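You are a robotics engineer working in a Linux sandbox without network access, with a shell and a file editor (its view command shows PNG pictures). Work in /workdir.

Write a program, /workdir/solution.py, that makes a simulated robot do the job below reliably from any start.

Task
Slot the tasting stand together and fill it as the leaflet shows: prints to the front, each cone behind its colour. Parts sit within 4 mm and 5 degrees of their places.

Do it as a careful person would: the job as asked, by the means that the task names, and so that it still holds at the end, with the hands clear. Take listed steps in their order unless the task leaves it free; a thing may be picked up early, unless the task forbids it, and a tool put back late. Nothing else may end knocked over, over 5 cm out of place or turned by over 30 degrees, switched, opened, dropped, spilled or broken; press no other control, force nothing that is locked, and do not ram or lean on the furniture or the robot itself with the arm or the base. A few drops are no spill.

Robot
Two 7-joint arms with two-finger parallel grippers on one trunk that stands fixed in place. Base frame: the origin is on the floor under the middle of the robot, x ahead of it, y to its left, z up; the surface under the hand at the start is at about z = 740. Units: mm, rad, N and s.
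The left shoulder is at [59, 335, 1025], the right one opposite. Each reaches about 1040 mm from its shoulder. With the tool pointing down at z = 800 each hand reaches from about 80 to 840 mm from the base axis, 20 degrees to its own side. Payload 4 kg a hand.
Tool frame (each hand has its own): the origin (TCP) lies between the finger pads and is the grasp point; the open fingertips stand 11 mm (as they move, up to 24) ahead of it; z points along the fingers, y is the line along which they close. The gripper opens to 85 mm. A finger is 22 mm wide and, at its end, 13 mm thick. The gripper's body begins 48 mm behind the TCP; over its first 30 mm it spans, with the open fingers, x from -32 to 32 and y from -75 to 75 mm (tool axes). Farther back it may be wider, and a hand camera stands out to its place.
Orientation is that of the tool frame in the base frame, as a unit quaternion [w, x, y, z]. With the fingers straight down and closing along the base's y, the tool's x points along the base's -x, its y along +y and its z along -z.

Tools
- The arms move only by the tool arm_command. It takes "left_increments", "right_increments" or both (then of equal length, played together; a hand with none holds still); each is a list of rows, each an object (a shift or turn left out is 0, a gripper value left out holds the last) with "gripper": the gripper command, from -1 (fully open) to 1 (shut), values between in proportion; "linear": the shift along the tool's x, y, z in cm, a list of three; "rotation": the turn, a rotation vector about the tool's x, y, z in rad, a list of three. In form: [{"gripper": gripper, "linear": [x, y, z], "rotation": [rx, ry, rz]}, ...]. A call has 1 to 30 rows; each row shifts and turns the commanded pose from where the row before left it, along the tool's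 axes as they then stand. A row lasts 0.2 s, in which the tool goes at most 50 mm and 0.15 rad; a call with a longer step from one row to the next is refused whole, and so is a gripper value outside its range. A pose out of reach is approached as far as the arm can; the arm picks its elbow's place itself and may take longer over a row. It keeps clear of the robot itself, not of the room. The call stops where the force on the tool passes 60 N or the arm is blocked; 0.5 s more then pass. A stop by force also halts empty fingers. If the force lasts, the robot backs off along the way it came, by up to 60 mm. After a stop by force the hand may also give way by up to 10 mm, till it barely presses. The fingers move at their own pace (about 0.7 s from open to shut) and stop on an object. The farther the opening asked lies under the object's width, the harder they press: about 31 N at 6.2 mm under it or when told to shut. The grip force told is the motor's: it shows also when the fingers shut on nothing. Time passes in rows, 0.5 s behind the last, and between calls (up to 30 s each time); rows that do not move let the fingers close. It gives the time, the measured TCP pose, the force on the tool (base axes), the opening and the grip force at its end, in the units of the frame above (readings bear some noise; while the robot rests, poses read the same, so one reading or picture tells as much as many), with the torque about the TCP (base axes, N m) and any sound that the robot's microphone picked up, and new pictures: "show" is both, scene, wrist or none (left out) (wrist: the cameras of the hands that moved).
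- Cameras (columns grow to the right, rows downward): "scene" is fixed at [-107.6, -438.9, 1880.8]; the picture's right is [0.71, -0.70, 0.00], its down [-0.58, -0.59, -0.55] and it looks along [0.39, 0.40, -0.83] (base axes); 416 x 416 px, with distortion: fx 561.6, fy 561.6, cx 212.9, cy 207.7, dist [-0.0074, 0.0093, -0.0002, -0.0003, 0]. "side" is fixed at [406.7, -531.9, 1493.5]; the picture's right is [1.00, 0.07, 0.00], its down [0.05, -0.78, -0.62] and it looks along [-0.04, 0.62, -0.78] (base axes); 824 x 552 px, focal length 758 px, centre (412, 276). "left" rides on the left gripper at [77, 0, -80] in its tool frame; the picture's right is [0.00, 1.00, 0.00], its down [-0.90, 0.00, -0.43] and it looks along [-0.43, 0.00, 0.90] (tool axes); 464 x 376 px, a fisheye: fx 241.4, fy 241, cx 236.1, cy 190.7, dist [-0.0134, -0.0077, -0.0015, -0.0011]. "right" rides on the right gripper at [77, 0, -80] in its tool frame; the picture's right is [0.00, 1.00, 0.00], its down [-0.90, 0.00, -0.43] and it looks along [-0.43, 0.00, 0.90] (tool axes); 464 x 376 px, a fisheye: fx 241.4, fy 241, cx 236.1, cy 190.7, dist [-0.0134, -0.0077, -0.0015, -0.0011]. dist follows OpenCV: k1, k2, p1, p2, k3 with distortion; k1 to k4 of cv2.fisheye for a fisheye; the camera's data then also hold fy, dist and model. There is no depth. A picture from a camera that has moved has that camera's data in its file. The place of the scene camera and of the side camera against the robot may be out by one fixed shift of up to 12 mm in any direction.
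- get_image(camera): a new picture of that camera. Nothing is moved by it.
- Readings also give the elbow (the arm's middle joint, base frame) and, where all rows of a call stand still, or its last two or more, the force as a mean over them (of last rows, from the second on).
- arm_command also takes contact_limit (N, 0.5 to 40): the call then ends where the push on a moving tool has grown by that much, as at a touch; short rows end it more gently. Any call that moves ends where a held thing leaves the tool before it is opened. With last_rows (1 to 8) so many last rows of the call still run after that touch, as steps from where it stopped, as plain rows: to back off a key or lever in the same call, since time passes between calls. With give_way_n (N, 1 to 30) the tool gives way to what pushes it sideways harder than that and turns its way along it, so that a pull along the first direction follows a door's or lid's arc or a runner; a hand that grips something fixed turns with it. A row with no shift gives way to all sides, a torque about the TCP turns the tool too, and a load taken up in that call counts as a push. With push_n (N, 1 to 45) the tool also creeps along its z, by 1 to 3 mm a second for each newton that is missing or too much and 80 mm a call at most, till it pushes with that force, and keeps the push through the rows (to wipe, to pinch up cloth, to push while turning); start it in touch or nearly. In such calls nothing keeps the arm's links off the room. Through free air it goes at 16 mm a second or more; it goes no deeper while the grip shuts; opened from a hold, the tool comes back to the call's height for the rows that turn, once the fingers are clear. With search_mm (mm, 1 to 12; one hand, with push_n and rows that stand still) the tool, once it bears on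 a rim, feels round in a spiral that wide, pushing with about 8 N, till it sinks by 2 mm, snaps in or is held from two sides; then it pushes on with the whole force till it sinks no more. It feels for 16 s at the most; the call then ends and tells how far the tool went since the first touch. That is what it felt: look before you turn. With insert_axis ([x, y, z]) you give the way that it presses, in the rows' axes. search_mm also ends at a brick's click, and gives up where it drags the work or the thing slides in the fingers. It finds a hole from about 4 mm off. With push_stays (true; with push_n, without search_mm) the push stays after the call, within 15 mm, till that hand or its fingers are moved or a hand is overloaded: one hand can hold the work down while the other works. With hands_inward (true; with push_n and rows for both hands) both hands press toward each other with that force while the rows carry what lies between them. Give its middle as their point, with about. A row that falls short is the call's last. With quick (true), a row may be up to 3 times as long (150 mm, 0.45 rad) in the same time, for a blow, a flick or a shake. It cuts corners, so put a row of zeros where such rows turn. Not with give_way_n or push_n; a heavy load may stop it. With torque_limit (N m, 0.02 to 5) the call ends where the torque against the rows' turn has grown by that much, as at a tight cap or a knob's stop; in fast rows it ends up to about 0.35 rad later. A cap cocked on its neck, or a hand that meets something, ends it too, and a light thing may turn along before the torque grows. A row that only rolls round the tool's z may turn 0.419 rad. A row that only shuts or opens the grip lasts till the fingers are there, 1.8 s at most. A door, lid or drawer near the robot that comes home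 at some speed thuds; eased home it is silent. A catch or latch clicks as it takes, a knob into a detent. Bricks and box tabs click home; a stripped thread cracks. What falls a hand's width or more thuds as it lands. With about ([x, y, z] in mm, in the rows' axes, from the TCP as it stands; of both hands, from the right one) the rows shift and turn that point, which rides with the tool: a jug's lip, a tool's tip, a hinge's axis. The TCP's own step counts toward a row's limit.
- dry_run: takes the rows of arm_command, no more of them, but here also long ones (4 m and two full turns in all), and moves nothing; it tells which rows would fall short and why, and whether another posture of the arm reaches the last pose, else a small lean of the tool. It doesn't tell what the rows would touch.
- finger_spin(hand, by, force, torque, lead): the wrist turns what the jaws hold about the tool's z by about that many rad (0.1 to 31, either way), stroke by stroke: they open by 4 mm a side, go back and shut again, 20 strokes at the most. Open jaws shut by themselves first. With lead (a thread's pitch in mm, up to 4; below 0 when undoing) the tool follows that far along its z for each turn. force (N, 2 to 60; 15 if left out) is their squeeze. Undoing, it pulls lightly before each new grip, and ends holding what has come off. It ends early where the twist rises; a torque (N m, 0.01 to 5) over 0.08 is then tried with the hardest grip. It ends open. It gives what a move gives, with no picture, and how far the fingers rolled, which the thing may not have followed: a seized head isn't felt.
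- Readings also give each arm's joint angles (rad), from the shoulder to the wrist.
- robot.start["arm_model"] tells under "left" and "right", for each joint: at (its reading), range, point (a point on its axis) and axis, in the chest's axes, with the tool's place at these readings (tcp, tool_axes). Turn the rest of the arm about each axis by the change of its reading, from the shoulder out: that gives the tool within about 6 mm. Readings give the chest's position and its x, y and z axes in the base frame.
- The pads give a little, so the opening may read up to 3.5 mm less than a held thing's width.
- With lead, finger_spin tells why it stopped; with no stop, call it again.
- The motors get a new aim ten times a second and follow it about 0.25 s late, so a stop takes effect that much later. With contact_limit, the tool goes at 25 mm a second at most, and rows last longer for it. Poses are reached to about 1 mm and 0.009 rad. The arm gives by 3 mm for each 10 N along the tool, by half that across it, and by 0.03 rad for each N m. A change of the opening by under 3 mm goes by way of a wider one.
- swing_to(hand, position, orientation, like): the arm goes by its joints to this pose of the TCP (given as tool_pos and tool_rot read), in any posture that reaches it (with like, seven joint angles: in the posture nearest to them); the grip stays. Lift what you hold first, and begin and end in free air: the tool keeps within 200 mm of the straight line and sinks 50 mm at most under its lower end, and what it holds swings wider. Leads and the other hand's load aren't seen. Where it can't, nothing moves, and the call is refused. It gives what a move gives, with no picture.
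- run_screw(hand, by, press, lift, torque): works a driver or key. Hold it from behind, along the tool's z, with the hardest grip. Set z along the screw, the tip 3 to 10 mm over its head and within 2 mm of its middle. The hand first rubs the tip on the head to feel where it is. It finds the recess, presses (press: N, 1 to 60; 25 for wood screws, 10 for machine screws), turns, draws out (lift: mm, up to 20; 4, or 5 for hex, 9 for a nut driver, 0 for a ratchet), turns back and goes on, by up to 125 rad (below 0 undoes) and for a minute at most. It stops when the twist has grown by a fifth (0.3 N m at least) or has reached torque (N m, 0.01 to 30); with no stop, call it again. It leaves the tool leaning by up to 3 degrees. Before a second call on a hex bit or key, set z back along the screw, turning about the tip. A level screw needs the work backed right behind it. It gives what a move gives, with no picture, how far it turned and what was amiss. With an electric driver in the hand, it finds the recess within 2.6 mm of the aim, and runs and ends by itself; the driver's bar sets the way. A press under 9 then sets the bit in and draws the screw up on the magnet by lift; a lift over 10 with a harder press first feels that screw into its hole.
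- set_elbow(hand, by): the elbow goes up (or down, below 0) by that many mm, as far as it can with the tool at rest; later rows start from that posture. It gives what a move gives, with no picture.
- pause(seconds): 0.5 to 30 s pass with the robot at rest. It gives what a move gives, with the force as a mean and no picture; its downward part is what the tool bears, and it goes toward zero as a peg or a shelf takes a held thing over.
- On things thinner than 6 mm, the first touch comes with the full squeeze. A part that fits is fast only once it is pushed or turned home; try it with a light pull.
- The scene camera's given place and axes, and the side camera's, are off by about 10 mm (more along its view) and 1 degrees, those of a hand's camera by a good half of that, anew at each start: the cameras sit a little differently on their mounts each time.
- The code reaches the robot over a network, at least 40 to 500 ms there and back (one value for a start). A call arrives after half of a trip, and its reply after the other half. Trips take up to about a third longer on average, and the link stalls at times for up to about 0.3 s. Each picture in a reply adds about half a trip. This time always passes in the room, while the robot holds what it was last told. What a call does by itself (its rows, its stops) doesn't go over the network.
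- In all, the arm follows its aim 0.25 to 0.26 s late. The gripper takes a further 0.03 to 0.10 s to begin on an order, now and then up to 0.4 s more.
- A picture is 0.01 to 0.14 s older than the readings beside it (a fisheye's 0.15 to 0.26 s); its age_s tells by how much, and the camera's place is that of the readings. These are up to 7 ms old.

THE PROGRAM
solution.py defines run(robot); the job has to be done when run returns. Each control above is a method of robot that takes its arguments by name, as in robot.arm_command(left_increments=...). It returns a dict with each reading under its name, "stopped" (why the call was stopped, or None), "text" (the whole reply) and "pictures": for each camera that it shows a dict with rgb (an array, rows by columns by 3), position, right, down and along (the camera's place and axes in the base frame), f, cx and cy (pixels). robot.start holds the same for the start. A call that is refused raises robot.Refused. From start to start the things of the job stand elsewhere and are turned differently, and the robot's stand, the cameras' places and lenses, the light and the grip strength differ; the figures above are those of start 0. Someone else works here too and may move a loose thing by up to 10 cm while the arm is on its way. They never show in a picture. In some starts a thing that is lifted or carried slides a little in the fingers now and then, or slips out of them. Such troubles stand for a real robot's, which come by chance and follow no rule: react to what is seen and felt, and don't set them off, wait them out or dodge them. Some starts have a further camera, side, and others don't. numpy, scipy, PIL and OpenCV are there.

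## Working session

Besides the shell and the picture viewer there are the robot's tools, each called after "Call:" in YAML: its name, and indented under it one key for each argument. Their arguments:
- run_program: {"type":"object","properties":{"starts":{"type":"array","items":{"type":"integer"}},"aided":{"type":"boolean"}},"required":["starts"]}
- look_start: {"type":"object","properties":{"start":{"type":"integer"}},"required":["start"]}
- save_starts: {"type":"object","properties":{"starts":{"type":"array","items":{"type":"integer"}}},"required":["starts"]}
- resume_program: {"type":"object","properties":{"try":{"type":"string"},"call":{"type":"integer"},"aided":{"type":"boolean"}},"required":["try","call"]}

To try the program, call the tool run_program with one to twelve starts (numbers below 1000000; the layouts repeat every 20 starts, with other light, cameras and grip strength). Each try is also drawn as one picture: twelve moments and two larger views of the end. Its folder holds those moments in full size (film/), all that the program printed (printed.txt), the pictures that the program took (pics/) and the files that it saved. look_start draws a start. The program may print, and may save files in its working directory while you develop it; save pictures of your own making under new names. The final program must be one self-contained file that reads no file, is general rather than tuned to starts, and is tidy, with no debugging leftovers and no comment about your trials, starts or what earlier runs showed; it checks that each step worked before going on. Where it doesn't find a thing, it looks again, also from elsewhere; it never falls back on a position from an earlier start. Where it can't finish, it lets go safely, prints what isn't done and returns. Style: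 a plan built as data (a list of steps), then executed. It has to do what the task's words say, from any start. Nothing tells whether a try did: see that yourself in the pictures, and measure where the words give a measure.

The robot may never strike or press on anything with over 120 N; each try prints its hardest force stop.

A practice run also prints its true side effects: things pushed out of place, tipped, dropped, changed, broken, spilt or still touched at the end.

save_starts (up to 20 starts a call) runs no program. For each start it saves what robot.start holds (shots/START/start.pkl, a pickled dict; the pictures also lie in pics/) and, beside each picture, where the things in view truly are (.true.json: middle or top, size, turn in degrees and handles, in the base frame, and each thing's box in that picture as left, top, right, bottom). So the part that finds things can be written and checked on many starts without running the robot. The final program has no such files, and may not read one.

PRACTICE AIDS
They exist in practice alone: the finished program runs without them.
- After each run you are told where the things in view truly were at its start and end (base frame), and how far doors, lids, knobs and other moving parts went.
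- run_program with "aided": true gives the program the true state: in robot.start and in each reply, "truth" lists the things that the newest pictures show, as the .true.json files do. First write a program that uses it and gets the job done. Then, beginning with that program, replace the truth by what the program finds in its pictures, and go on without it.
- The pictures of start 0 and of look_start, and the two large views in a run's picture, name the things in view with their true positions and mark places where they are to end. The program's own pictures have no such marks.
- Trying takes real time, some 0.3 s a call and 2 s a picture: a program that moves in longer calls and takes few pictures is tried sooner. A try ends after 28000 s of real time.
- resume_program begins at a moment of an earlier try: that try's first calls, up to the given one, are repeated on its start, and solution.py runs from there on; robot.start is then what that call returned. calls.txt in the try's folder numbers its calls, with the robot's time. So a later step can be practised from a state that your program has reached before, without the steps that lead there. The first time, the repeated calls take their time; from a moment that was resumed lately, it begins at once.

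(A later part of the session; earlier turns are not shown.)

```bash
cd /workdir; cat dev/p3_vision.py
```

```text
# ---------------------------------------------------------------- seeing

CAMERA_LEAN = 25.5
MOUNT = shift(77, 0, -80) @ turn(y=-CAMERA_LEAN) @ turn(z=90)
MOUNT_PLAY = np.array([8, 8, 12, 0.012, 0.012, 0.012])


def freedom(x, y, z, roll, pitch, yaw):
    """How far a fit may plausibly move a thing along (mm) and about (degrees) its own axes."""
    return np.array([x, y, z, *np.radians([roll, pitch, yaw])])


class Camera:
    """A hand's camera: where it really sits on its mount, and what the table looks like to it."""

    def __init__(self):
        self.mount = MOUNT.copy()
        self.offset = np.eye(4)
        self.white = None


class View:
    """One picture of a hand's camera."""

    def __init__(self, camera, picture):
        self.camera, self.lens = camera, picture
        self.rgb = np.asarray(picture["rgb"], np.float32)
        left, _, right = np.linalg.svd(np.stack([picture[key] for key in ("right", "down", "along")], 1))
        self.given = frame(picture["position"], left @ right)
        self.tool = self.given @ inverse(camera.mount)
        self.robot = Boxes.of([])
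        self._likeness = {}

    @property
    def pose(self):
        return self.given @ self.camera.offset

    @property
    def eye(self):
        return self.pose[:3, 3]

    def pixels_of_rays(self, rays):
        x, y, z = np.moveaxis(rays, -1, 0)
        radius = np.hypot(x, y) + 1e-9
        angle = np.minimum(np.arctan2(radius, z), 1.4)
        bent = angle * np.polyval([*self.lens["dist"][::-1], 1], angle ** 2) / radius
        return np.stack([self.lens["f"] * bent * x + self.lens["cx"],
                         self.lens["fy"] * bent * y + self.lens["cy"]], -1)

    def pixels(self, points):
        return self.pixels_of_rays(carry(inverse(self.pose), points))

    def covers(self, pixels, border=5):
        height, width = self.rgb.shape[:2]
        column, row = np.moveaxis(pixels, -1, 0)
        return ((column > border) & (column < width - 1 - border) & (row > border) & (row < height - 1 - border)
                & (np.hypot(column - self.lens["cx"], row - self.lens["cy"]) < 0.97 * self.lens["f"] - border))

    def table_colour(self):
        points = grid(np.arange(250, 600, 8), np.arange(-400, 400, 8), [TABLE])
        pixels = self.pixels(points)
        colours = sample(self.rgb, pixels[self.covers(pixels)][None])[0]
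        colours = colours[colours.min(1) > 0.68 * colours.max(1)]
        return np.median(colours[colours.sum(1) >= np.percentile(colours.sum(1), 35)], axis=0)

    def likeness(self, paint):
        """For each pixel, from 0 to 1, how much it looks like the paint."""
        if paint == "cone":
            return np.max([self.likeness(colour) for colour in CONE_COLOURS], axis=0)
        if paint not in self._likeness:
            hue, width, saturations, values = PAINTS[paint]
            balanced = (cv2.GaussianBlur(self.rgb, (0, 0), 0.6) / self.camera.white).astype(np.float32)
            h, s, v = cv2.split(cv2.cvtColor(balanced, cv2.COLOR_RGB2HSV))
            margins = [(width - np.abs(wrap(h - hue))) / 5, (s - saturations[0]) / 0.1,
                       (saturations[1] - s) / 0.1, (v - values[0]) / 0.1, (values[1] - v) / 0.1]
            self._likeness[paint] = np.clip(np.min(margins, axis=0) + 0.5, 0, 1).astype(np.float32)
        return self._likeness[paint]

    def share(self, paint, points):
        """The mean likeness of the paint at those of the points that are in sight."""
        pixels = self.pixels(points)
        shown = self.covers(pixels) & ~self.robot.hide(self.eye, points)
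        return float(sample(self.likeness(paint), pixels[shown][None]).mean()) if shown.any() else 0.0

    def mask(self, boxes):
        """For each pixel, whether one of the boxes shows in it."""
        mask = np.zeros(self.rgb.shape[:2], np.float32)
        for corners in carry(inverse(self.pose), boxes.corners):
            if corners[:, 2].min() > 5:
                rays = (corners[:, None] + corners).reshape(-1, 3)
                cv2.fillConvexPoly(mask, cv2.convexHull(np.int32(np.round(self.pixels_of_rays(rays)))), 1)
        return mask

    def novelty(self, paint, known):
        """For each pixel, from -1 to 1, whether it shows the paint where none of the known things explains it.

        Against the table, a white part shows by being brighter, or by its labels.
        """
        like, paints = self.likeness(paint), (paint,)
        if paint == "white":
            value = cv2.GaussianBlur(self.rgb.mean(2), (0, 0), 1.0)
            usual = cv2.GaussianBlur(value * like, (0, 0), 30) / (cv2.GaussianBlur(like, (0, 0), 30) + 1e-6)
            dark = self.mask(Boxes.join(thing.boxes() for thing in known if thing.shape is not LEAFLET))
            like = like * np.maximum(np.clip((value / (usual + 1) - 1.02) / 0.06, 0, 1), cv2.erode(dark, None))
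            like, paints = np.maximum(like, self.likeness("cone")), paints + CONE_COLOURS
        alike = Boxes.join([self.robot] + [thing.boxes() for thing in known if thing.shape.paint in paints])
        return cv2.GaussianBlur((2 * like - 1) * (1 - self.mask(alike)), (0, 0), 1.5)


def sample(image, pixels):
    pixels = np.ascontiguousarray(pixels, np.float32)
    return cv2.remap(image, pixels, None, cv2.INTER_LINEAR, borderMode=cv2.BORDER_REPLICATE)


def visible_edges(view, thing, others):
    """The thing's edge points that the view shows, in the thing's frame."""
    eye = carry(inverse(thing.pose), view.eye)
    points, tangents, inward, paints = thing.shape.edges(eye)
    world = carry(thing.pose, points)
    keep = view.covers(view.pixels(world))
    keep[keep] = ~view.robot.grown(1.0).hide(view.eye, world[keep])
    keep[keep] = ~others.grown(-0.4).hide(view.eye, world[keep])
    if isinstance(thing.shape, Board):
        keep[keep] = ~thing.shape.boxes.grown(-1.5).hide(eye, points[keep])
    return points[keep], tangents[keep], inward[keep], paints[keep]


def match_edges(view, thing, edges, reach):
    """Look across each edge, up to reach pixels, for the step in colour that it makes."""
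    points, tangents, inward, paints = edges
    here = view.pixels(carry(thing.pose, points))
    along = unit(view.pixels(carry(thing.pose, points + 0.5 * tangents)) - here)
    normals = np.stack([along[:, 1], -along[:, 0]], 1)
    inside = view.pixels(carry(thing.pose, points + 0.5 * inward)) - here
    normals[(normals * inside).sum(1) > 0] *= -1
    steps = np.arange(-reach - 3, reach + 3.01, 0.5)
    lines = here[:, None] + steps[None, :, None] * normals[:, None]
    profile = sum(sample(view.rgb, lines + aside * along[:, None]) for aside in (-1, 0, 1)) / 3
    contrast = 2 * np.linalg.norm(ndimage.gaussian_filter1d(profile, 1.2, axis=1, order=1), axis=2)
    fitting = np.full(contrast.shape, 0.3)
    for paint in set(paints) - {""}:
        rows = paints == paint
        like = ndimage.uniform_filter1d(sample(view.likeness(paint), lines[rows]), 3, axis=1)
        inner, outer = np.roll(like, 4, axis=1), np.roll(like, -4, axis=1)
        fitting[rows] = 0.03 + 0.2 * inner + np.maximum(inner - outer, 0)
    peak = (contrast >= np.roll(contrast, 1, 1)) & (contrast > np.roll(contrast, -1, 1)) & (np.abs(steps) <= reach)
    score = peak * (contrast > 3) * np.sqrt(contrast) * fitting * np.exp(-0.5 * (steps / (0.8 * reach)) ** 2)
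    best, rows = np.clip(score.argmax(1), 1, len(steps) - 2), np.arange(len(points))
    before, top, after = (contrast[rows, best + k] for k in (-1, 0, 1))
    offsets = steps[best] + 0.25 * np.clip((before - after) / np.minimum(before - 2 * top + after, -1e-6), -2, 2)
    trust = (score[rows, best] > 0) * np.clip(top / 15, 0, 1) * np.clip(0.2 + fitting[rows, best], 0, 1)
    return here + offsets[:, None] * normals, normals, trust


def fit(thing, views, others, play, reaches=(8, 5, 3, 2), cameras=()):
    """Move the thing, and the given cameras on their mounts, until its edges lie on those in the views.

    Returns the share of the edge points that are borne out in each view, and their number.
    """
    prior = thing.pose
    size = 6 + 6 * len(cameras)
    spread = np.concatenate([play] + [MOUNT_PLAY] * len(cameras))
    support = []
    for reach in reaches:
        matches = []
        for view in views:
            edges = visible_edges(view, thing, others)
            matches.append((edges[0], *match_edges(view, thing, edges, reach)) if len(edges[0]) else None)
        for scale in (0.5 * reach, 0.35 * reach, 0.22 * reach, 0.22 * reach):
            normal = np.diag(spread ** -2.0)
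            drift = [to_twist(inverse(prior) @ thing.pose)] + [to_twist(camera.offset) for camera in cameras]
            pull = -normal @ np.concatenate(drift)
            support = []
            for view, match in zip(views, matches):
                if match is None:
                    support.append((0.0, 0))
                    continue
                points, found, normals, trust = match
                relative = inverse(view.pose) @ thing.pose
                rays = carry(relative, points)
                here = view.pixels_of_rays(rays)
                errors = ((found - here) * normals).sum(1)
                slopes = np.stack([((view.pixels_of_rays(rays + 0.01 * axis) - here) * normals).sum(1) / 0.01
                                   for axis in np.eye(3)], 1)
                own = slopes @ relative[:3, :3]
                jacobian = np.zeros((len(points), size))
                jacobian[:, :6] = np.hstack([own, np.cross(points, own)])
                if view.camera in cameras:
                    first = 6 + 6 * cameras.index(view.camera)
                    jacobian[:, first:first + 6] = -np.hstack([slopes, np.cross(rays, slopes)])
                weights = trust / (1 + (errors / scale) ** 2) ** 2 / (2 * scale) ** 2
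                normal += jacobian.T @ (weights[:, None] * jacobian)
                pull += jacobian.T @ (weights * errors)
                support.append((float(np.mean((trust > 0.1) & (np.abs(errors) < 0.9))), len(points)))
            step = np.linalg.solve(normal, pull)
            thing.pose = thing.pose @ from_twist(step[:6])
            for index, camera in enumerate(cameras):
                camera.offset = camera.offset @ from_twist(step[6 + 6 * index:12 + 6 * index])
    return support


def evidence(support):
    """How many edge points are borne out over all views."""
    return sum(share * count for share, count in support)


def overall(support):
    """The share of edge points borne out over all views; very few points count for less."""
    return evidence(support) / max(sum(count for _, count in support), 20)


def peaks(views, marks, area, yaws, others=None, pitch=4.0):
    """The places on the table where the marks (points, paint, weight) agree best with the views: (score, pose)."""
    pad = int(max(np.hypot(*points[:, :2].T).max() for points, _, _ in marks) / pitch) + 2
    xs = np.arange(area[0] - pad * pitch, area[1] + pad * pitch, pitch)
    ys = np.arange(area[2] - pad * pitch, area[3] + pad * pitch, pitch)
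    maps = {}
    for points, paint, _ in marks:
        for height in set(np.round(points[:, 2])):
            if (paint, height) not in maps:
                maps[paint, height] = ground_map(views, paint, xs, ys, TABLE + height, others)
    scores = np.zeros((len(yaws), len(xs) - 2 * pad, len(ys) - 2 * pad), np.float32)
    for score, yaw in zip(scores, yaws):
        for points, paint, weight in marks:
            cells = np.round(carry(turn(z=yaw), points)[:, :2] / pitch).astype(int) + pad
            for (i, j), height in zip(cells, np.round(points[:, 2])):
                score += weight / len(points) * maps[paint, height][i:i + score.shape[0], j:j + score.shape[1]]
    apart = int(24 / pitch)
    while True:
        k, i, j = np.unravel_index(scores.argmax(), scores.shape)
        yield float(scores[k, i, j]), shift(xs[i + pad], ys[j + pad], TABLE) @ turn(z=yaws[k])
        scores[:, max(i - apart, 0):i + apart + 1, max(j - apart, 0):j + apart + 1] = -1


def search(*arguments):
    return next(peaks(*arguments))


def ground_map(views, paint, xs, ys, height, others):
    """The likeness of a paint over a level grid, as a mean of the views that see each cell."""
    points = grid(xs, ys, [height])
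    coarse = grid(xs[::3], ys[::3], [height])
    total, count = np.zeros((len(xs), len(ys)), np.float32), 0.3
    for view in views:
        hidden = Boxes.join([view.robot] + ([others] if others else [])).hide(view.eye, coarse)
        hidden = np.kron(hidden.reshape(len(xs[::3]), -1), np.ones((3, 3), bool))[:len(xs), :len(ys)]
        pixels = view.pixels(points).reshape(len(xs), len(ys), 2)
        shown = view.covers(pixels) & ~hidden
        total += shown * sample(view.likeness(paint), pixels)
        count = count + shown
    return (total / count).astype(np.float32)


def hunt(views, shape, known, point, random):
    """Poses of any tilt near a point in which the shape's outline fits the views: random ones, improved by steps."""
    centre = (shape.boxes.corners.min((0, 1)) + shape.boxes.corners.max((0, 1))) / 2
    points, _, inward, paints = shape.edges(centre + 2000 * shape.normal)
    inward = inward - np.outer(inward @ shape.normal, shape.normal)
    usable = np.flatnonzero(np.linalg.norm(inward, axis=1) > 0.7)
    usable = usable[::max(1, len(usable) // 40)]
    points, inward, outline = points[usable] - centre, unit(inward[usable]), np.isin(paints[usable], ("", shape.paint))
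    marks = np.vstack([points + 4 * inward, (points - 6 * inward)[outline]]).astype(np.float32)
    weights = np.repeat([1 / len(points), -1 / outline.sum()], [len(points), outline.sum()]) / len(views)
    maps = [view.novelty(shape.paint, known) for view in views]

    def lowest(turns):
        return (turns[:, 2] @ points.T).min(1)

    def rate(turns, places):
        world = np.float32(marks @ turns.transpose(0, 2, 1) + places[:, None])
        scores = sum(sample(image, view.pixels(world)) @ weights for view, image in zip(views, maps))
        return scores - np.maximum(TABLE - 3 - places[:, 2] - lowest(turns), 0) / 20

    starts, count = [], 10000
    for _ in range(20):
        angles = random.uniform(-180, 180, (count, 3))
        angles[:, 1] = random.normal(0, 10, count)
        turns = Rotation.from_euler("ZYX", angles, degrees=True).as_matrix()
        places = np.column_stack([point[:2] + random.normal(0, 100, (count, 2)),
                                  TABLE - lowest(turns) + 110 * random.random(count) ** 3])
        best = np.argsort(-rate(turns, places))[:12]
        starts.append((turns[best], places[best]))
    turns, places = map(np.concatenate, zip(*starts))
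    tries, rows = 24, np.arange(len(turns))
    for spread in np.geomspace(10, 0.7, 30):
        steps = random.normal(0, spread, (len(rows), tries, 6)) * (random.random((len(rows), tries, 6)) < 0.6)
        steps[:, 0] = 0
        twists = Rotation.from_rotvec(np.radians(steps[..., 3:].reshape(-1, 3))).as_matrix()
        turns, places = np.repeat(turns, tries, 0) @ twists, (places[:, None] + steps[..., :3]).reshape(-1, 3)
        scores = rate(turns, places)
        best = rows * tries + scores.reshape(-1, tries).argmax(1)
        turns, places, scores = turns[best], places[best], scores[best]
    found = []
    for k in np.argsort(-scores):
        if len(found) < 10 and all(np.abs(marks @ (turns[k] - turns[j]).T + places[k] - places[j]).max() > 12
                                   for j in found):
            found.append(k)
    dbg('   hunt', scores[found].round(2))
    return [frame(places[k], turns[k]) @ shift(*-centre) for k in found], centre


def rim(half_x, half_y, height, step=20):
    """Points round a level rectangle."""
    xs, ys = (np.linspace(-half, half, int(2 * half / step) + 1) for half in (half_x, half_y))
    return np.vstack([grid(xs, [-half_y, half_y], [height]), grid([-half_x, half_x], ys, [height])])


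def disc(radius, height, count=8):
    return ring(radius, height, np.arange(count) * 2 * np.pi / count)[0]


def on_leaflet(xs, ups):
    return carry(turn(x=-LEAFLET_LEAN), grid(xs, [0], ups))


PLINTH_MARKS = [(rim(127, 81, PLINTH_TOP, 30), "brown", 0.6), (rim(60, 40, PLINTH_TOP, 40), "brown", 0.4),
                (rim(148, 102, PLINTH_TOP / 2, 30), "brown", -0.8)]
SHELF_MARKS = [(grid(np.arange(-125, 126, 25), [-20, 20], [20]), "wood", 0.7),
               (grid([-104, -53, 0, 53, 104], [0], [20]), "wood", 0.3),
               (grid(HOLES, [-6, 6], [20]), "wood", -0.5), (rim(140, 35, 20, 30), "wood", -0.6)]
SIGN_MARKS = [(grid(np.arange(-120, 121, 24), [0], [36, 124]), "red", 0.6),
              (grid([-124, 124], [0], [36, 60, 84, 104]), "red", 0.4),
              (grid([-142, 142], [0], [36, 60, 84, 104]), "red", -0.4),
              (grid(np.arange(-60, 61, 30), [-42, -84], [84]), "wood", 0.4)]
POT_MARKS = [(np.vstack([disc(6, 48), disc(4, 54, 4)]), "picks", 1.0), (disc(22, 44, 12), "picks", -1.2),
             (np.vstack([disc(22, 44, 12), disc(10, 0, 6)]), "white", 0.4)]
LEAFLET_MARKS = [(np.vstack([on_leaflet(np.linspace(60, 152, 6), [18, 74]), on_leaflet([-125, -105, -80], [35]),
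                             on_leaflet([-115, -95, -75], [68])]), "ink", 1.0),
                 (np.vstack([on_leaflet([-170, -45, -15, 15, 42, 172], [18, 35, 68]),
                             on_leaflet([70, 100, 130], [2])]), "ink", -1.2)]


def cone_marks(colour):
    """A cone in the carrier shows its colour on its flank from some side, and nothing of it further out."""
    return [(disc(10, 93), colour, 1.0), (disc(2, 36, 4), colour, 0.4), (disc(36, 104, 12), colour, -1.0)]
```

```bash
cd /workdir; cat dev/p4_arm.py
```

```text
# ---------------------------------------------------------------- the arms

FULL_OPENING = 85.0
LONGEST_REACH = 722.0
ROW_TURN = 0.14
SLIDE = 18.0
HOVER = SLIDE + 8
LOW_THINGS, TALL_THINGS, CEILING = TABLE + 55, TABLE + 140, TABLE + 420
ROBOT = Boxes.of([(-90, 70, -70, 70, TABLE, 1900)] + [(0, 120, y - 60, y + 60, TABLE, 940) for y in (-330, 330)])
TABLE_TOP = Boxes.of([(-200, 1200, -1200, 1200, TABLE - 100, TABLE)])


class Trouble(Exception):
    """A step didn't work out."""


class Blocked(Trouble):
    """A hand met something on its way."""


class Moved(Trouble):
    """A thing isn't where it was last seen."""

    def __init__(self, name):
        super().__init__("the %s isn't where it was" % name)
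        self.name = name


def airspace_floor(height):
    """All the room over the table up to a height."""
    return Boxes.of([(150, 1200, -1200, 1200, TABLE, height)])


def pointing(position, yaw, lean=0.0):
    """A tool pose with the fingers down, leaning by lean towards the heading yaw."""
    return shift(*position) @ turn(z=yaw) @ turn(y=180 - lean)


def finger_reach(opening):
    """How far the fingertips stand ahead of the TCP."""
    return math.sqrt(57.1 ** 2 - (opening / 2 - 4.9) ** 2) - 32.8


def gripper_value(opening):
    return float(np.clip(1 - 2 * opening / FULL_OPENING, -1, 1))


def gripper_boxes(opening):
    half, tip = opening / 2, finger_reach(opening)
    spans = [(-32, 32, -60, 60, -78, -48), (-40, 40, -46, 46, -170, -78), (-58, -28, -22, 22, -127, -82),
             (38, 88, -48, 48, -185, -128), (84, 100, -22, 22, -125, -86)]
    for side in (-1, 1):
        spans += [(-11, 11, side * half, side * (half + 13), tip - 28, tip),
                  (-14, 14, side * half, side * (half + 32), tip - 58, tip - 28),
                  (-19, 19, side * 8, side * (half + 14), -48, tip - 50),
                  (-18, 18, side * 56, side * 78, -97, -35)]
    return Boxes.join([Boxes.of(spans), Boxes.of([(-17, 17, -17, 17, -36, -2)]).at(MOUNT)])


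def between(start, end, yaw=None, step=30.0):
    """Poses along a straight line, turning by yaw about the vertical and by the rest as the tool leans."""
    if yaw is None:
        yaw = swing_angle(start, end)
    rest = rotation_vector(inverse(start) @ turn(z=-yaw) @ end)
    line = end[:3, 3] - start[:3, 3]
    count = max(1, math.ceil(np.linalg.norm(line) / step),
                math.ceil((abs(math.radians(yaw)) + np.linalg.norm(rest)) / ROW_TURN))
    return [frame(start[:3, 3] + share * line, (turn(z=share * yaw) @ start)[:3, :3] @ rotation_matrix(share * rest))
            for share in np.arange(1, count + 1) / count]


def swing_angle(start, end):
    return wrap(math.degrees(math.atan2(end[1, 1], end[0, 1]) - math.atan2(start[1, 1], start[0, 1])))


def rows_through(start, poses):
    rows = []
    for pose in poses:
        twist = to_twist(inverse(start) @ pose)
        rows.append({"linear": (twist[:3] / 10).tolist(), "rotation": twist[3:].tolist()})
        start = pose
    return rows


class Arm:
    """One arm: its kinematics, its latest readings and what it holds."""

    def __init__(self, name, start):
        model = start["arm_model"][name]
        chest = frame(start["chest position"], np.array(start["chest axes"]).T)
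        self.name, self.side = name, 1 if name == "left" else -1
        self.axes = unit(model["axis"]) @ chest[:3, :3].T
        self.points = carry(chest, model["point"])
        self.rest, self.limits = np.array(model["at"]), np.array(model["range"])
        self.rest_tool = chest @ frame(model["tcp"], np.array(model["tool_axes"]).T)
        self.wrist = carry(inverse(self.rest_tool), self.points[5])
        self.camera = Camera()
        self.bias = np.zeros(3)
        self.load = self.kind = self.grip = self.source = None
        self.read(start)
        self.mount_readings = []

    def read(self, reply):
        w, x, y, z = reply[self.name + "_tool_rot"]
        self.reading = np.array(reply[self.name + "_tool_pos"], float)
        self.tool = frame(self.reading + self.bias, Rotation.from_quat([x, y, z, w]).as_matrix())
        self.joints = np.array(reply[self.name + "_joint angles"], float)
        self.opening = float(reply[self.name + "_grip_width"])
        self.force = np.array(reply[self.name + "_force"], float)
        if self.load:
            self.load.pose = self.tool @ inverse(self.grip)

    def chain(self, joints):
        """The tool's pose, and a point and the axis of each joint."""
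        rotation, origin = np.eye(3), np.zeros(3)
        points, axes = np.empty((7, 3)), np.empty((7, 3))
        for index, (point, axis, angle) in enumerate(zip(self.points, self.axes, joints - self.rest)):
            points[index], axes[index] = rotation @ point + origin, rotation @ axis
            rotation = rotation @ rotation_matrix(axis * angle)
            origin = points[index] - rotation @ point
        return frame(origin, rotation) @ self.rest_tool, points, axes

    def follow(self, joints, goal, rounds=3, fixed=None):
        """The joints after the least motion that brings the tool to the goal, or None."""
        for _ in range(rounds + 1):
            tool, points, axes = self.chain(joints)
            error = np.concatenate([(goal[:3, 3] - tool[:3, 3]) / 300,
                                    cv2.Rodrigues(goal[:3, :3] @ tool[:3, :3].T)[0][:, 0]])
            if np.linalg.norm(error) < 0.004:
                return joints
            jacobian = np.vstack([np.cross(axes, tool[:3, 3] - points).T / 300, axes.T])
            if fixed is not None:
                jacobian[:, fixed] = 0
            step = jacobian.T @ np.linalg.solve(jacobian @ jacobian.T + 1e-4 * np.eye(6), error)
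            joints = joints + step / max(1.0, np.abs(step).max() / 0.5)
        return None

    def stretch(self, tool):
        """The distance from the shoulder to the wrist."""
        return float(np.linalg.norm(carry(tool, self.wrist) - self.points[1]))

    def to_limits(self, joints):
        return float(min((joints - self.limits[:, 0]).min(), (self.limits[:, 1] - joints).min()))

    def posture(self, tool):
        """The joints for a tool pose with the elbow straight up, or None."""
        if not 270 < self.stretch(tool) < LONGEST_REACH:
            return None
        towards = carry(tool, self.wrist) - self.points[1]
        joints = np.array([math.atan2(towards[1], towards[0]) * self.axes[0, 2], 0.6, 0, 1.3, 0, 1.2, 0])
        joints[6] = math.radians(swing_angle(self.chain(joints)[0], tool)) * np.sign(self.chain(joints)[2][6, 2])
        joints = self.follow(joints, tool, 25, fixed=2)
        if joints is None:
            return None
        joints = np.radians(wrap(np.degrees(joints)))
        return joints if self.to_limits(joints) > 0.12 else None

    def links(self, joints):
        tool, points, _ = self.chain(joints)
        return Boxes.join([Boxes.around(points[1], points[3], 50), Boxes.around(points[3], points[5], 48),
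                           Boxes.around(points[5], carry(tool, (0, 0, -200)), 44)])

    def boxes(self):
        return Boxes.join([self.links(self.joints), gripper_boxes(self.opening).at(self.tool)])


class Cell:
    """The robot and what it knows of the things around it."""

    def __init__(self, robot):
        self.robot = robot
        self.arms = [Arm(name, robot.start) for name in ("left", "right")]
        self.things = {}
        self.placed = set()
        self.homes = {}  # where the parts waited that have left their places
        self.random = np.random.default_rng(0)
        self.calibrated = False

    def other(self, arm):
        return self.arms[arm is self.arms[0]]

    def holder(self):
        return next((arm for arm in self.arms if arm.load), None)

    def learn(self, found):
        """Take in things that were found, or their new places."""
        for thing in found:
            self.things.setdefault(thing.name, thing).pose = thing.pose

    def things_but(self, names):
        return [thing for name, thing in self.things.items() if name not in names]

    def obstacles(self, *ignored):
        return Boxes.join([ROBOT, TABLE_TOP]
                          + [thing.boxes() for thing in self.things.values() if thing not in ignored])

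    def screens(self, *ignored):
        """What may stand in the way of a camera."""
        return Boxes.join(thing.boxes() for thing in self.things.values()
                          if thing not in ignored and thing.name not in ("leaflet", "unseen things"))

    def call(self, control, **arguments):
        """Use one of the robot's controls, take in its readings and see that what was held still is."""
        try:
            reply = getattr(self.robot, control)(**arguments)
        except self.robot.Refused as refusal:
            raise Trouble("a move was refused (%s)" % refusal) from refusal
        for arm in self.arms:
            arm.read(reply)
        self.check_loads()
        return reply

    def check_loads(self):
        for arm in self.arms:
            if arm.load and arm.opening < 0.4 * arm.kind.width:
                part, arm.load = arm.load, None
                part.pose = shift(z=TABLE - part.boxes().corners[..., 2].min()) @ part.pose
                raise Trouble("the %s slipped out of the hand" % part.name)

    def look(self, arm):
        """A picture from the hand at rest; the camera's place also tells the small error of the tool's reading."""
        reply = self.call("arm_command", **{arm.name + "_increments": [{}] * 2}, show="wrist")
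        picture = reply["pictures"][arm.name]
        if not self.calibrated:
            arm.mount_readings.append(arm.tool[:3, :3].T @ (picture["position"] - arm.reading))
            arm.camera.mount[:3, 3] = np.mean(arm.mount_readings[-4:], axis=0)
        view = View(arm.camera, picture)
        arm.bias = view.tool[:3, 3] - arm.reading
        arm.read(reply)
        if arm.camera.white is None:
            arm.camera.white = view.table_colour()
        view.robot = Boxes.join([gripper_boxes(arm.opening).at(arm.tool), self.other(arm).boxes()])
        return view

    # ---- moves

    def command(self, arm, rows, **options):
        """Play the rows; returns why they were stopped, or None."""
        for first in range(0, len(rows), 30):
            reply = self.call("arm_command", **{arm.name + "_increments": rows[first:first + 30]}, **options)
            if reply["stopped"]:
                return reply["stopped"]
        return None

    def straight(self, arm, goal, step=30.0, **options):
        return self.command(arm, rows_through(arm.tool, between(arm.tool, goal, step=step)) + [{}, {}], **options)

    def nudge(self, arm, offset, step=5.0, **options):
        """Shift the commanded pose by an offset in base axes."""
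        count = max(1, math.ceil(np.linalg.norm(offset) / step))
        row = {"linear": (arm.tool[:3, :3].T @ np.asarray(offset, float) / count / 10).tolist()}
        return self.command(arm, [row] * count + [{}, {}], **options)

    def settle(self, arm, goal, tolerance, point=(0, 0, 0)):
        """Go to a nearby pose, then take out the error left at a point of the tool by small shifts alone."""
        distance, angle = gap(arm.tool, goal)
        stopped = (distance > 3 or angle > 0.5) and self.straight(arm, goal, 8.0, contact_limit=6)
        for _ in range(4):
            if stopped or np.linalg.norm(arm.force) > 8:
                raise Blocked("the %s hand met something" % arm.name)
            error = carry(goal, point) - carry(arm.tool, point)
            if np.linalg.norm(error[:2]) < tolerance and abs(error[2]) < 3 * tolerance:
                return
            stopped = self.nudge(arm, error, contact_limit=6)

    def set_opening(self, arm, opening):
        self.command(arm, [{"gripper": gripper_value(opening)}, {}])

    def open_safely(self, arm, opening):
        """Set the opening, first taking the hand away if the fingers would have no room."""
        if abs(arm.opening - opening) > 2:
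            around = Boxes.join([self.obstacles(), self.other(arm).boxes()])
            if gripper_boxes(opening).at(arm.tool).clearance(around) < 4:
                self.park(arm)
            self.set_opening(arm, opening)

    # ---- routes

    def margins(self, arm, joints, tool, hand, obstacles, rival):
        """How far the hand keeps from the obstacles, the forearm from the things, and both from the other arm."""
        moved, links = hand.at(tool), arm.links(joints)
        return np.array([moved.clearance(obstacles, 10), links[1:].clearance(obstacles[len(ROBOT.centres):], 10),
                         Boxes.join([moved, links]).clearance(rival, 15)])

    def trace(self, arm, joints, poses, scene, least):
        """The joints at the end of the poses, or None if a limit or an obstacle is in the way."""
        track, spare = [], min(0.03, arm.to_limits(joints) - 0.02)
        for pose in poses:
            joints = arm.follow(joints, pose, 5) if arm.stretch(pose) < LONGEST_REACH + 6 else None
            if joints is None or arm.to_limits(joints) < spare:
                return None
            track.append(joints)
        if all(np.all(self.margins(arm, angles, pose, *scene) >= least) for pose, angles in zip(poses, track)):
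            return joints
        return None

    def route(self, arm, goal, floor):
        """The poses of a way up, across over the floor height and down to the goal, or None."""
        start, hand = arm.tool, self.hand_boxes(arm)
        obstacles = self.obstacles(arm.load)
        scene = hand, obstacles, self.other(arm).boxes()
        beneath = Boxes.join([obstacles, airspace_floor(floor)])
        rises = sorted(((up, down) for up in range(0, 271, 30) for down in range(0, 271, 30)), key=sum)
        least = self.margins(arm, arm.joints, start, *scene) - 2
        least[0] = min(least[0], hand.at(goal).clearance(obstacles) - 2)
        yaw, heads = swing_angle(start, goal), {}
        for up, down in rises:
            first, last = shift(z=up) @ start, shift(z=down) @ goal
            if (arm.stretch(last) > LONGEST_REACH or last[2, 3] > max(CEILING, goal[2, 3])
                    or first[2, 3] > max(CEILING, start[2, 3])
                    or min(hand.at(pose).clearance(beneath) for pose in (first, last)) < 10):
                continue
            if up not in heads:
                head = between(start, first) if up else []
                heads[up] = head, self.trace(arm, arm.joints, head, scene, least)
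            head, raised = heads[up]
            if raised is None:
                continue
            for turning in (yaw, yaw - math.copysign(360, yaw)):
                across = between(first, last, turning)
                if any(hand.at(pose).clearance(beneath) < 10 for pose in across[::-3]):
                    break
                arrived = self.trace(arm, raised, across, scene, (8, *least[1:]))
                tail = between(last, goal) if down else []
                if arrived is not None and self.trace(arm, arrived, tail, scene, least) is not None:
                    return head + across + tail
        return None

    def hand_boxes(self, arm):
        """The hand and its load, with room for the load to slide down between the pads."""
        hand = gripper_boxes(arm.opening)
        if not arm.load:
            return hand
        return Boxes.join([hand] + [arm.load.shape.boxes.at(inverse(arm.grip) @ shift(z=-slide))
                                    for slide in (0, SLIDE)])

    def try_travel(self, arm, goal):
        poses = next(filter(None, (self.route(arm, goal, floor) for floor in (TALL_THINGS, LOW_THINGS))), None)
        if poses is None:
            return False
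        if self.command(arm, rows_through(arm.tool, poses) + [{}, {}]):
            raise Blocked("the %s arm didn't get through" % arm.name)
        return gap(arm.tool, goal)[0] < 12

    def travel(self, arm, goal):
        """Go to a pose through free air, if need be with the other arm parked and by way of the own parking place."""
        if self.try_travel(arm, goal):
            return
        other = self.other(arm)
        if not any(self.park(mover) and self.try_travel(arm, goal) for mover in (other, arm, other)):
            raise Trouble("no free way for the %s arm" % arm.name)

    def park(self, arm):
        """Take the arm out to its own side, high up and with its wrist unwound; tells whether it got there."""
        places = [np.array([x, arm.side * y, 1090.0]) for x, y in ((290, 640), (400, 560), (450, 400))]
        if np.linalg.norm(arm.tool[:3, 3] - places[0]) > 20:
            yaws = [180 + arm.side * 50 + extra for extra in (0, -60, 60, -120, 120)]
            if not any(self.try_travel(arm, pointing(place, yaw)) for place in places for yaw in yaws):
                return False
        self.raise_elbow(arm)
        return True

    def raise_elbow(self, arm):
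        joints = arm.posture(arm.tool)
        if joints is not None and abs(arm.joints[2]) > 0.3 and abs(joints[6] - arm.joints[6]) < 2:
            x, y, z, w = Rotation.from_matrix(arm.tool[:3, :3]).as_quat()
            with suppress(self.robot.Refused):
                arm.read(self.robot.swing_to(hand=arm.name, position=arm.reading.tolist(),
                                             orientation=[w, x, y, z], like=joints.tolist()))

    def aim(self, arm, target, distance, yaw, lean):
        """The tool pose from which the camera sees the target a little over the picture's middle."""
        tool = pointing((0, 0, 0), yaw, lean)
        tool[:3, 3] = np.asarray(target) - carry(tool @ MOUNT, (0, -0.1 * distance, distance))
        return tool

    def is_free(self, arm, tool, margin=15.0):
        joints = arm.posture(tool)
        if joints is None:
            return False
        hand = self.hand_boxes(arm).at(tool)
        return (hand.clearance(self.obstacles(arm.load)) > margin
                and Boxes.join([hand, arm.links(joints)]).clearance(self.other(arm).boxes()) > 25)

    def go_to_any(self, arm, poses, movers):
        """Go to the first of the poses that the arm can get to, parking the movers in turn while there is none."""
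        for mover in (*movers, None):
            free = list(islice((tool for tool in poses if self.is_free(arm, tool)), 5))
            if any(self.try_travel(arm, tool) for tool in free):
                return True
            if mover and (free or mover is not arm):
                self.park(mover)
        return False
```

```bash
cd /workdir; cat dev/p5_survey.py
```

```text
# ---------------------------------------------------------------- finding the things

WORK_AREA = (180, 760, -520, 520)
RACK_PITCH = 42.0
RACK_BOARDS = ("sign board", "rear side board", "front side board", "label rail")
CARRIER_HOLES = (-113.5, -37.8, 37.8, 113.5)
ON_TABLE = freedom(10, 10, 0.02, 0.002, 0.002, 5)
IN_RACK = freedom(8, 3, 1, 3, 0.3, 2)
UPRIGHT = freedom(8, 8, 1.5, 1, 1, 0.01)
ANY_WAY = freedom(8, 8, 8, 6, 6, 6)


@dataclass(order=True)
class Match:
    score: float
    share: float        # of the edge points that are borne out
    pose: np.ndarray = field(compare=False)


def around(pose, reach):
    x, y = pose[:2, 3]
    return x - reach, x + reach, y - reach, y + reach


def borne_out(cell, thing, views, play, guesses=(), least=0.55, reaches=(8, 5, 3, 2)):
    """Fit the thing from its pose and, unless that does well, from other guesses too.

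    A board's long edges fit anywhere along them, so a middling fit is also tried further along.
    If the views bear out none of the fits, the thing keeps its pose.
    """
    screens = cell.screens(thing)

    def match(guess):
        trial = Thing(thing.name, thing.shape, guess)
        support = fit(trial, views, screens, play, reaches)
        share = overall(support)
        return Match(evidence(support) * share * (1 if guess is thing.pose else 0.72), share, trial.pose)

    matches = [match(thing.pose)]
    if matches[0].share <= 0.8:
        matches += map(match, guesses)
    best = max((each for each in matches if each.share >= least), default=None)
    if best and best.share < 0.7 and isinstance(thing.shape, Board):
        slid = max(match(best.pose @ shift(x)) for x in range(-95, 96, 10))
        best = slid if slid.share > max(best.share + 0.1, 0.65) else best
    if best:
        thing.pose = best.pose
    return best is not None


def look_over(cell, point, yaw=0.0):
    """A view from high above a point of the table, with the free hand that gets there best."""
    point = np.array([point[0], point[1], TABLE])
    for arm in sorted(cell.arms, key=lambda arm: -arm.side * point[1]):
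        if not arm.load:
            cell.open_safely(arm, FULL_OPENING)
            towards = unit((arm.points[1] - point) * (1, 1, 0))
            poses = [shift(*(closer * towards)) @ cell.aim(arm, point, distance, yaw + extra, -10)
                     for closer in (0, 60, 120, 180) for distance in (400, 350) for extra in (0, 30, -30)]
            if cell.go_to_any(arm, poses, (cell.other(arm), arm)):
                return [cell.look(arm)]
    return []


def look_at(cell, point, bearing, distance=260.0):
    """A slanting view of a point by a free hand, along a bearing (degrees) or close to it."""
    for arm in sorted(cell.arms, key=lambda arm: -arm.side * point[1]):
        if not arm.load:
            cell.open_safely(arm, FULL_OPENING)
            poses = [cell.aim(arm, point, distance + further, bearing + extra + flip, lean)
                     for extra in (0, 25, -25, 50, -50) for further in (0, 50)
                     for flip, lean in ((0, 20), (0, 8), (180, -58))]
            if cell.go_to_any(arm, poses, (cell.other(arm), arm)):
                return [cell.look(arm)]
    return []


def look_around(cell, thing, bearing=55):
    """Two slanting views of a thing, one from either side."""
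    point = np.array([*thing.pose[:2, 3], max(thing.pose[2, 3], TABLE + 50)])
    return look_at(cell, point, bearing, 300) + look_at(cell, point, -bearing, 300)


def overview(cell):
    """A view of the table from high above with each hand."""
    for arm in cell.arms:
        cell.set_opening(arm, FULL_OPENING)
    views = []
    for arm in sorted(cell.arms, key=lambda arm: arm.side * arm.tool[1, 3]):
        poses = [pointing((400, arm.side * y, 1080), yaw, -10) for y in (190, 250) for yaw in (0, 20, -20)]
        cell.go_to_any(arm, poses, (arm,))
        views.append(cell.look(arm))
    return views


def find_plinth(cell, views, area):
    """The plinth, turned the way that its slots and pocket bear out best, and what stands on it."""
    known = cell.things.get("plinth")
    others = cell.screens(known, *(cell.things[name] for name in cell.placed))
    score, pose = search(views, PLINTH_MARKS, area, range(0, 180, 4), others)
    if score < 0.25:
        return []
    ways = [Thing("plinth", PLINTH, pose @ turn(z=angle)) for angle in (0, 180)]
    support = {way: overall(fit(way, views, others, ON_TABLE, (10, 6, 4, 2))) for way in ways}
    plinth = min(ways, key=lambda way: gap(way.pose, known.pose)[1]) if cell.placed else max(ways, key=support.get)
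    if cell.calibrated and support[plinth] < 0.3:
        return []
    return [plinth] + [cell.things[name].moved(plinth.pose @ inverse(known.pose)) for name in cell.placed]


def far_edge(plinth):
    return plinth.pose[0, 3] + plinth.boxes().extents[0, 0]


def find_leaflet(cell, views, area):
    score, pose = search(views, LEAFLET_MARKS, area, range(-98, -81, 4), cell.screens())
    return [Thing("leaflet", LEAFLET, pose)] if score > 0.4 else []


def find_rack(cell, views, area):
    """The rack and the boards still in it, from the sign at its back."""
    waiting = [name for name in RACK_BOARDS if name not in cell.homes]
    marks = SIGN_MARKS if "rear side board" in waiting else SIGN_MARKS[:-1]
    score, pose = search(views, marks, area, range(-180, 180, 4))
    if score < 0.55:
        return []
    sign = Thing("sign board", SIGN, pose @ shift(z=THICK))
    rack = RACK.boxes.at(pose @ shift(y=-1.5 * RACK_PITCH))
    if overall(fit(sign, views, rack, freedom(8, 8, 1, 0.5, 0.3, 4))) < 0.3:
        return []
    found = sign.pose @ shift(0, -1.5 * RACK_PITCH, -THICK)
    if "rack" in cell.things:
        before = cell.things["rack"].pose
        found = min((found, sign.pose @ turn(z=180) @ shift(0, -1.5 * RACK_PITCH, -THICK)),
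                    key=lambda way: gap(way, before)[1])
        return [cell.things[name].moved(found @ inverse(before)) for name in waiting + ["rack"]]
    shapes = (SIGN, SIDE, SIDE, make_rail(CONE_COLOURS))
    return [Thing("rack", RACK, found)] + [Thing(name, shape, sign.pose @ shift(y=-row * RACK_PITCH))
                                           for row, (name, shape) in enumerate(zip(RACK_BOARDS, shapes))]


def find_shelf(cell, views, area):
    score, pose = search(views, SHELF_MARKS, area, range(0, 180, 3))
    if score < 0.45:
        return []
    shelf = Thing("cone shelf", SHELF, pose @ shift(z=14))
    others = cell.screens(cell.things.get("cone shelf"), cell.things.get("shelf rest"))
    if overall(fit(shelf, views, others, ON_TABLE)) < 0.35:
        return []
    return [shelf, Thing("shelf rest", SHELF_REST, shelf.pose @ shift(z=-14))]


def sort_cones(views, colours, places, others):
    """Which cone stands near which of the places: for each colour its place's index, the cone and its support."""
    table = [[search(views, cone_marks(colour), around(place, 8), [0], others, 2.0) for place in places]
             for colour in colours]
    order = max(permutations(range(len(places))), key=lambda order: sum(row[k][0] for row, k in zip(table, order)))
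    cones = [Thing(colour + " cone", Cone(colour), row[k][1] @ shift(z=85 - CONE_SUNK))
             for colour, row, k in zip(colours, table, order)]
    return order, cones, [fit(cone, views, others, UPRIGHT, (8, 6, 4, 3)) for cone in cones]


def find_cones(cell, views, area):
    """The carrier, by the row of cones still in it, and which cone stands where."""
    colours = [colour for colour in CONE_COLOURS if colour + " cone" not in cell.homes]
    known = cell.things.get("carrier")
    others = cell.screens(known, *(cell.things.get(colour + " cone") for colour in colours))
    if known:
        holes = [(inverse(known.pose) @ cell.things[colour + " cone"].pose)[0, 3] for colour in colours]
        yaws = heading(known.pose) + (np.arange(-45, 46, 3) if len(holes) > 1 else np.zeros(1))
    else:
        holes, yaws = CARRIER_HOLES, range(0, 180, 3)
    marks = [(points + (x, 0, 0), paint, weight / len(holes)) for x, colour in zip(holes, colours)
             for points, paint, weight in cone_marks(colour if known else "cone")]
    for score, carrier in islice(peaks(views, marks, area, yaws, others), 5):
        order, cones, supports = sort_cones(views, colours, [carrier @ shift(x) for x in holes], others)
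        dbg('   cones?', round(score, 2), round(overall(sum(supports, [])), 2), carrier[:2, 3])
        if score > 0.25 and overall(sum(supports, [])) > 0.5:
            break
    else:
        return []
    places, weights = np.take(holes, order), np.array([evidence(support) + 1 for support in supports])
    along, across = np.array([(inverse(carrier) @ cone.pose)[:2, 3] for cone in cones]).T
    slope, aside = np.polyfit(places, across, 1, w=weights) if len(cones) > 1 else (0.0, across[0])
    carrier = carrier @ shift(np.average(along - places, weights=weights ** 2), aside) @ turn(z=math.degrees(slope))
    for cone, x in zip(cones, places):
        cone.pose = carrier @ shift(x, 0, 85 - CONE_SUNK)
    return cones + [Thing("carrier", CARRIER, carrier)]


def find_pot(cell, views, area):
    """Of the places where something like toothpicks shows, the one where the pot's edges do too."""
    others = cell.screens(cell.things.get("toothpick pot"))
    best, found = 0.0, []
    for score, pose in islice(peaks(views, POT_MARKS, area, [0], others), 6):
        pot = Thing("toothpick pot", Pot(), pose)
        support = overall(fit(pot, views, others, UPRIGHT, (5, 3, 2)))
        dbg('   pot?', round(score, 2), round(support, 2), pose[:2, 3])
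        if score > 0.5 and support > 0.52 and score * support ** 2 > best:
            best, found = score * support ** 2, [pot]
    return found


def locate(cell, name, finder, views, area):
    """Find a thing and those that go with it; while it doesn't show, add views from other places."""
    x0, x1, y0, y1 = area
    for along, across, yaw in ((0.5, 0.75, 0), (0.5, 0.25, 0), (0.75, 0.5, 60), (0.25, 0.5, -60), (None,) * 3):
        found = finder(cell, views, area) if views else []
        if found:
            cell.learn(found)
            return
        if yaw is not None:
            views += look_over(cell, (x0 + along * (x1 - x0), y0 + across * (y1 - y0)), yaw)
    raise Trouble("can't find the " + name)


def calibrate(cell):
    """Look at the plinth from all sides with each hand, and so learn where the cameras really sit."""
    plinth, views = cell.things["plinth"], []
    middle = carry(plinth.pose, (0, 0, PLINTH_TOP))
    for arm in cell.arms:
        cell.park(cell.other(arm))
        towards = unit((arm.points[1] - middle) * (1, 1, 0))
        for yaw, lean, aside in ((0, 15, 0), (90, -25, 0), (180, -10, 90), (180, 10, -90), (270, -20, 0)):
            target = middle + carry(turn(z=yaw), (0, aside, 0))
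            poses = [shift(*(closer * towards)) @ cell.aim(arm, target, distance, yaw + extra, lean)
                     for closer in (0, 50, 100, 150) for distance in (255, 285) for extra in (0, -20, 20)]
            if cell.go_to_any(arm, poses, (arm,)):
                views.append(cell.look(arm))
    cameras, start, results = [arm.camera for arm in cell.arms], plinth.pose, []
    for angle in (0, 180):
        plinth.pose = start @ turn(z=angle)
        for camera in cameras:
            camera.offset = np.eye(4)
        support = fit(plinth, views, Boxes.of([]), freedom(20, 20, 0.1, 0.01, 0.01, 5),
                      (36, 28, 20, 14, 9, 5, 3, 2, 1.5), cameras)
        results.append((support, plinth.pose, [camera.offset for camera in cameras]))
    support, plinth.pose, offsets = max(results, key=lambda result: overall(result[0]))
    agreeing = [view.camera for view, (share, count) in zip(views, support) if share > 0.6 and count > 40]
    cell.calibrated = all(agreeing.count(camera) >= 3 for camera in cameras)
    for camera, offset in zip(cameras, offsets):
        camera.offset = offset if cell.calibrated else np.eye(4)
    if not cell.calibrated:
        raise Trouble("the pictures of the plinth don't agree")
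    return views


def read_prints(cell):
    """Turn the rail's and the sign's frames so that their prints are in front; returns the labels' order."""
    rack, rail, sign = (cell.things[name] for name in ("rack", "label rail", "sign board"))
    views = look_at(cell, carry(rack.pose, (0, 0, 60)), heading(rack.pose) + 90)
    before = sign.pose
    borne_out(cell, sign, views, freedom(8, 8, 0.3, 0.1, 0.1, 3))
    for name in ("rack", *RACK_BOARDS[1:]):
        cell.things[name].pose = sign.pose @ inverse(before) @ cell.things[name].pose
    views = [view for view in views if unit(carry(inverse(rail.pose), view.eye))[1] < -0.25]

    def shares(part, paint, xs, zs):
        return max((view.share(paint, carry(part.pose, grid(xs, [-THICK / 2], zs))) for view in views), default=0.0)

    labels = np.array([[shares(rail, colour, x + np.arange(-15, 16, 5), (28, 33, 38)) for x in HOLES]
                       for colour in CONE_COLOURS])
    plain, lettered = (shares(sign, paint, np.arange(-90, 91, 2), np.arange(92, 112, 2)) for paint in ("red", "gold"))
    dbg('labels', labels.round(2).tolist(), 'sign', plain, lettered)
    if plain > 0.9 and lettered < 0.01:
        sign.pose = sign.pose @ turn(z=180)
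    if views and labels.max() < 0.15:
        rail.pose = rail.pose @ turn(z=180)
    order = max(permutations(range(4)), key=lambda rows: labels[rows, range(4)].sum())
    colours = [CONE_COLOURS[row] for row in order] if labels[order, range(4)].mean() > 0.3 else CONE_COLOURS
    rail.shape = make_rail(colours)
    return colours


def survey(cell):
    """Find all the things of the job, starting afresh if that fails; returns the labels' order."""
    for tries_left in (2, 1, 0):
        try:
            find_all(cell)
            return read_prints(cell)
        except Trouble:
            dbg('TROUBLE survey')
            if not tries_left:
                raise
            for arm in cell.arms:
                cell.park(arm)


def find_all(cell):
    cell.things = {"unseen things": Thing("unseen things", UNSEEN, np.eye(4))}
    views = overview(cell)
    locate(cell, "plinth", find_plinth, views, WORK_AREA)
    x, y = far_edge(cell.things["plinth"]), cell.things["plinth"].pose[1, 3]
    cell.things["leaflet"] = Thing("leaflet", LEAFLET, shift(x + 20, y, TABLE) @ turn(z=-90))
    views += calibrate(cell)
    x, y = far_edge(cell.things["plinth"]), cell.things["plinth"].pose[1, 3]
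    cell.learn(find_leaflet(cell, views, (x, x + 200, y - 120, y + 120)))
    for name, finder in (("board rack", find_rack), ("cone shelf", find_shelf), ("cones", find_cones),
                         ("toothpick pot", find_pot)):
        locate(cell, name, finder, views, WORK_AREA)
    del cell.things["unseen things"]


def match_stray(cell, part, views, point, guesses):
    """Put the part in the pose near a point that the views bear out best; tells whether there is one.

    Edges next to the outlines of other things don't count.
    """
    screens = cell.screens(part).grown(3.0)
    poses, centre = hunt(views, part.shape, cell.things_but([part.name]), point, cell.random)
    flips = [shift(*centre) @ flip @ shift(*-centre) for flip in (turn(), turn(x=180), turn(y=180), turn(z=180))]

    def match(guess):
        trial = Thing(part.name, part.shape, guess)
        support = fit(trial, views, screens, ANY_WAY, (6, 4, 3, 2))
        share = overall(support)
        return Match(evidence(support) * share ** 2 * (1 + 0.1 * trial.pose[2, 2]), share, trial.pose)

    best = max(map(match, [*guesses, *(pose @ flip for pose in poses for flip in flips)]))
    best = max(best, *(match(best.pose @ shift(x)) for x in range(-36, 37, 9)))
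    if best.share > 0.64:
        part.pose = best.pose
    return best.share > 0.64


def follow_shoved(cell, views):
    """See where the rack and the shelf are now, which a falling part may have shoved."""
    for name, play, finder in (("sign board", IN_RACK, find_rack), ("cone shelf", ON_TABLE, find_shelf)):
        thing = cell.things[name]
        if name not in cell.homes and not borne_out(cell, thing, views, play, least=0.65):
            cell.learn(finder(cell, views, around(thing.pose, 50)))


def find_stray(cell, part, seat):
    """Look for a part that may lie in any way, first where it was last known; returns the views that show it."""
    home = cell.homes.get(part.name, part.pose)
    guesses = [part.pose, seat] + [home @ shift(x) for x in range(-36, 37, 12)]
    for x, y in (part.pose[:2, 3], home[:2, 3], (330, 0), (600, 150), (600, -150), (330, 300), (330, -300)):
        for arm in cell.arms:
            cell.park(arm)
        point = np.array([x, y, TABLE + 30])
        views = look_over(cell, point)
        for bearing in (0, 70, -70):
            views += look_at(cell, point, bearing, 330)
        dbg('STRAY', part.name, [view.id for view in views], point)
        follow_shoved(cell, views)
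        if views and match_stray(cell, part, views, point, guesses):
            dbg('FOUND', part.name, part.boxes().corners.mean((0, 1)), part.pose[:3, 2])
            return views
    raise Trouble("can't find the " + part.name)


def find_again(cell, name):
    """Look for a thing, from above and from two sides, first near the place where it was last seen."""
    finders = {"plinth": find_plinth, "cone shelf": find_shelf, "toothpick pot": find_pot}
    finder = finders.get(name, find_rack if name in RACK_BOARDS else find_cones)
    thing = cell.things[{find_rack: "rack", find_cones: "carrier"}.get(finder, name)]
    views = look_over(cell, thing.pose[:2, 3]) + look_around(cell, thing)
    try:
        locate(cell, name, finder, views, around(thing.pose, 170))
    except Trouble:
        locate(cell, name, finder, views, WORK_AREA)
```

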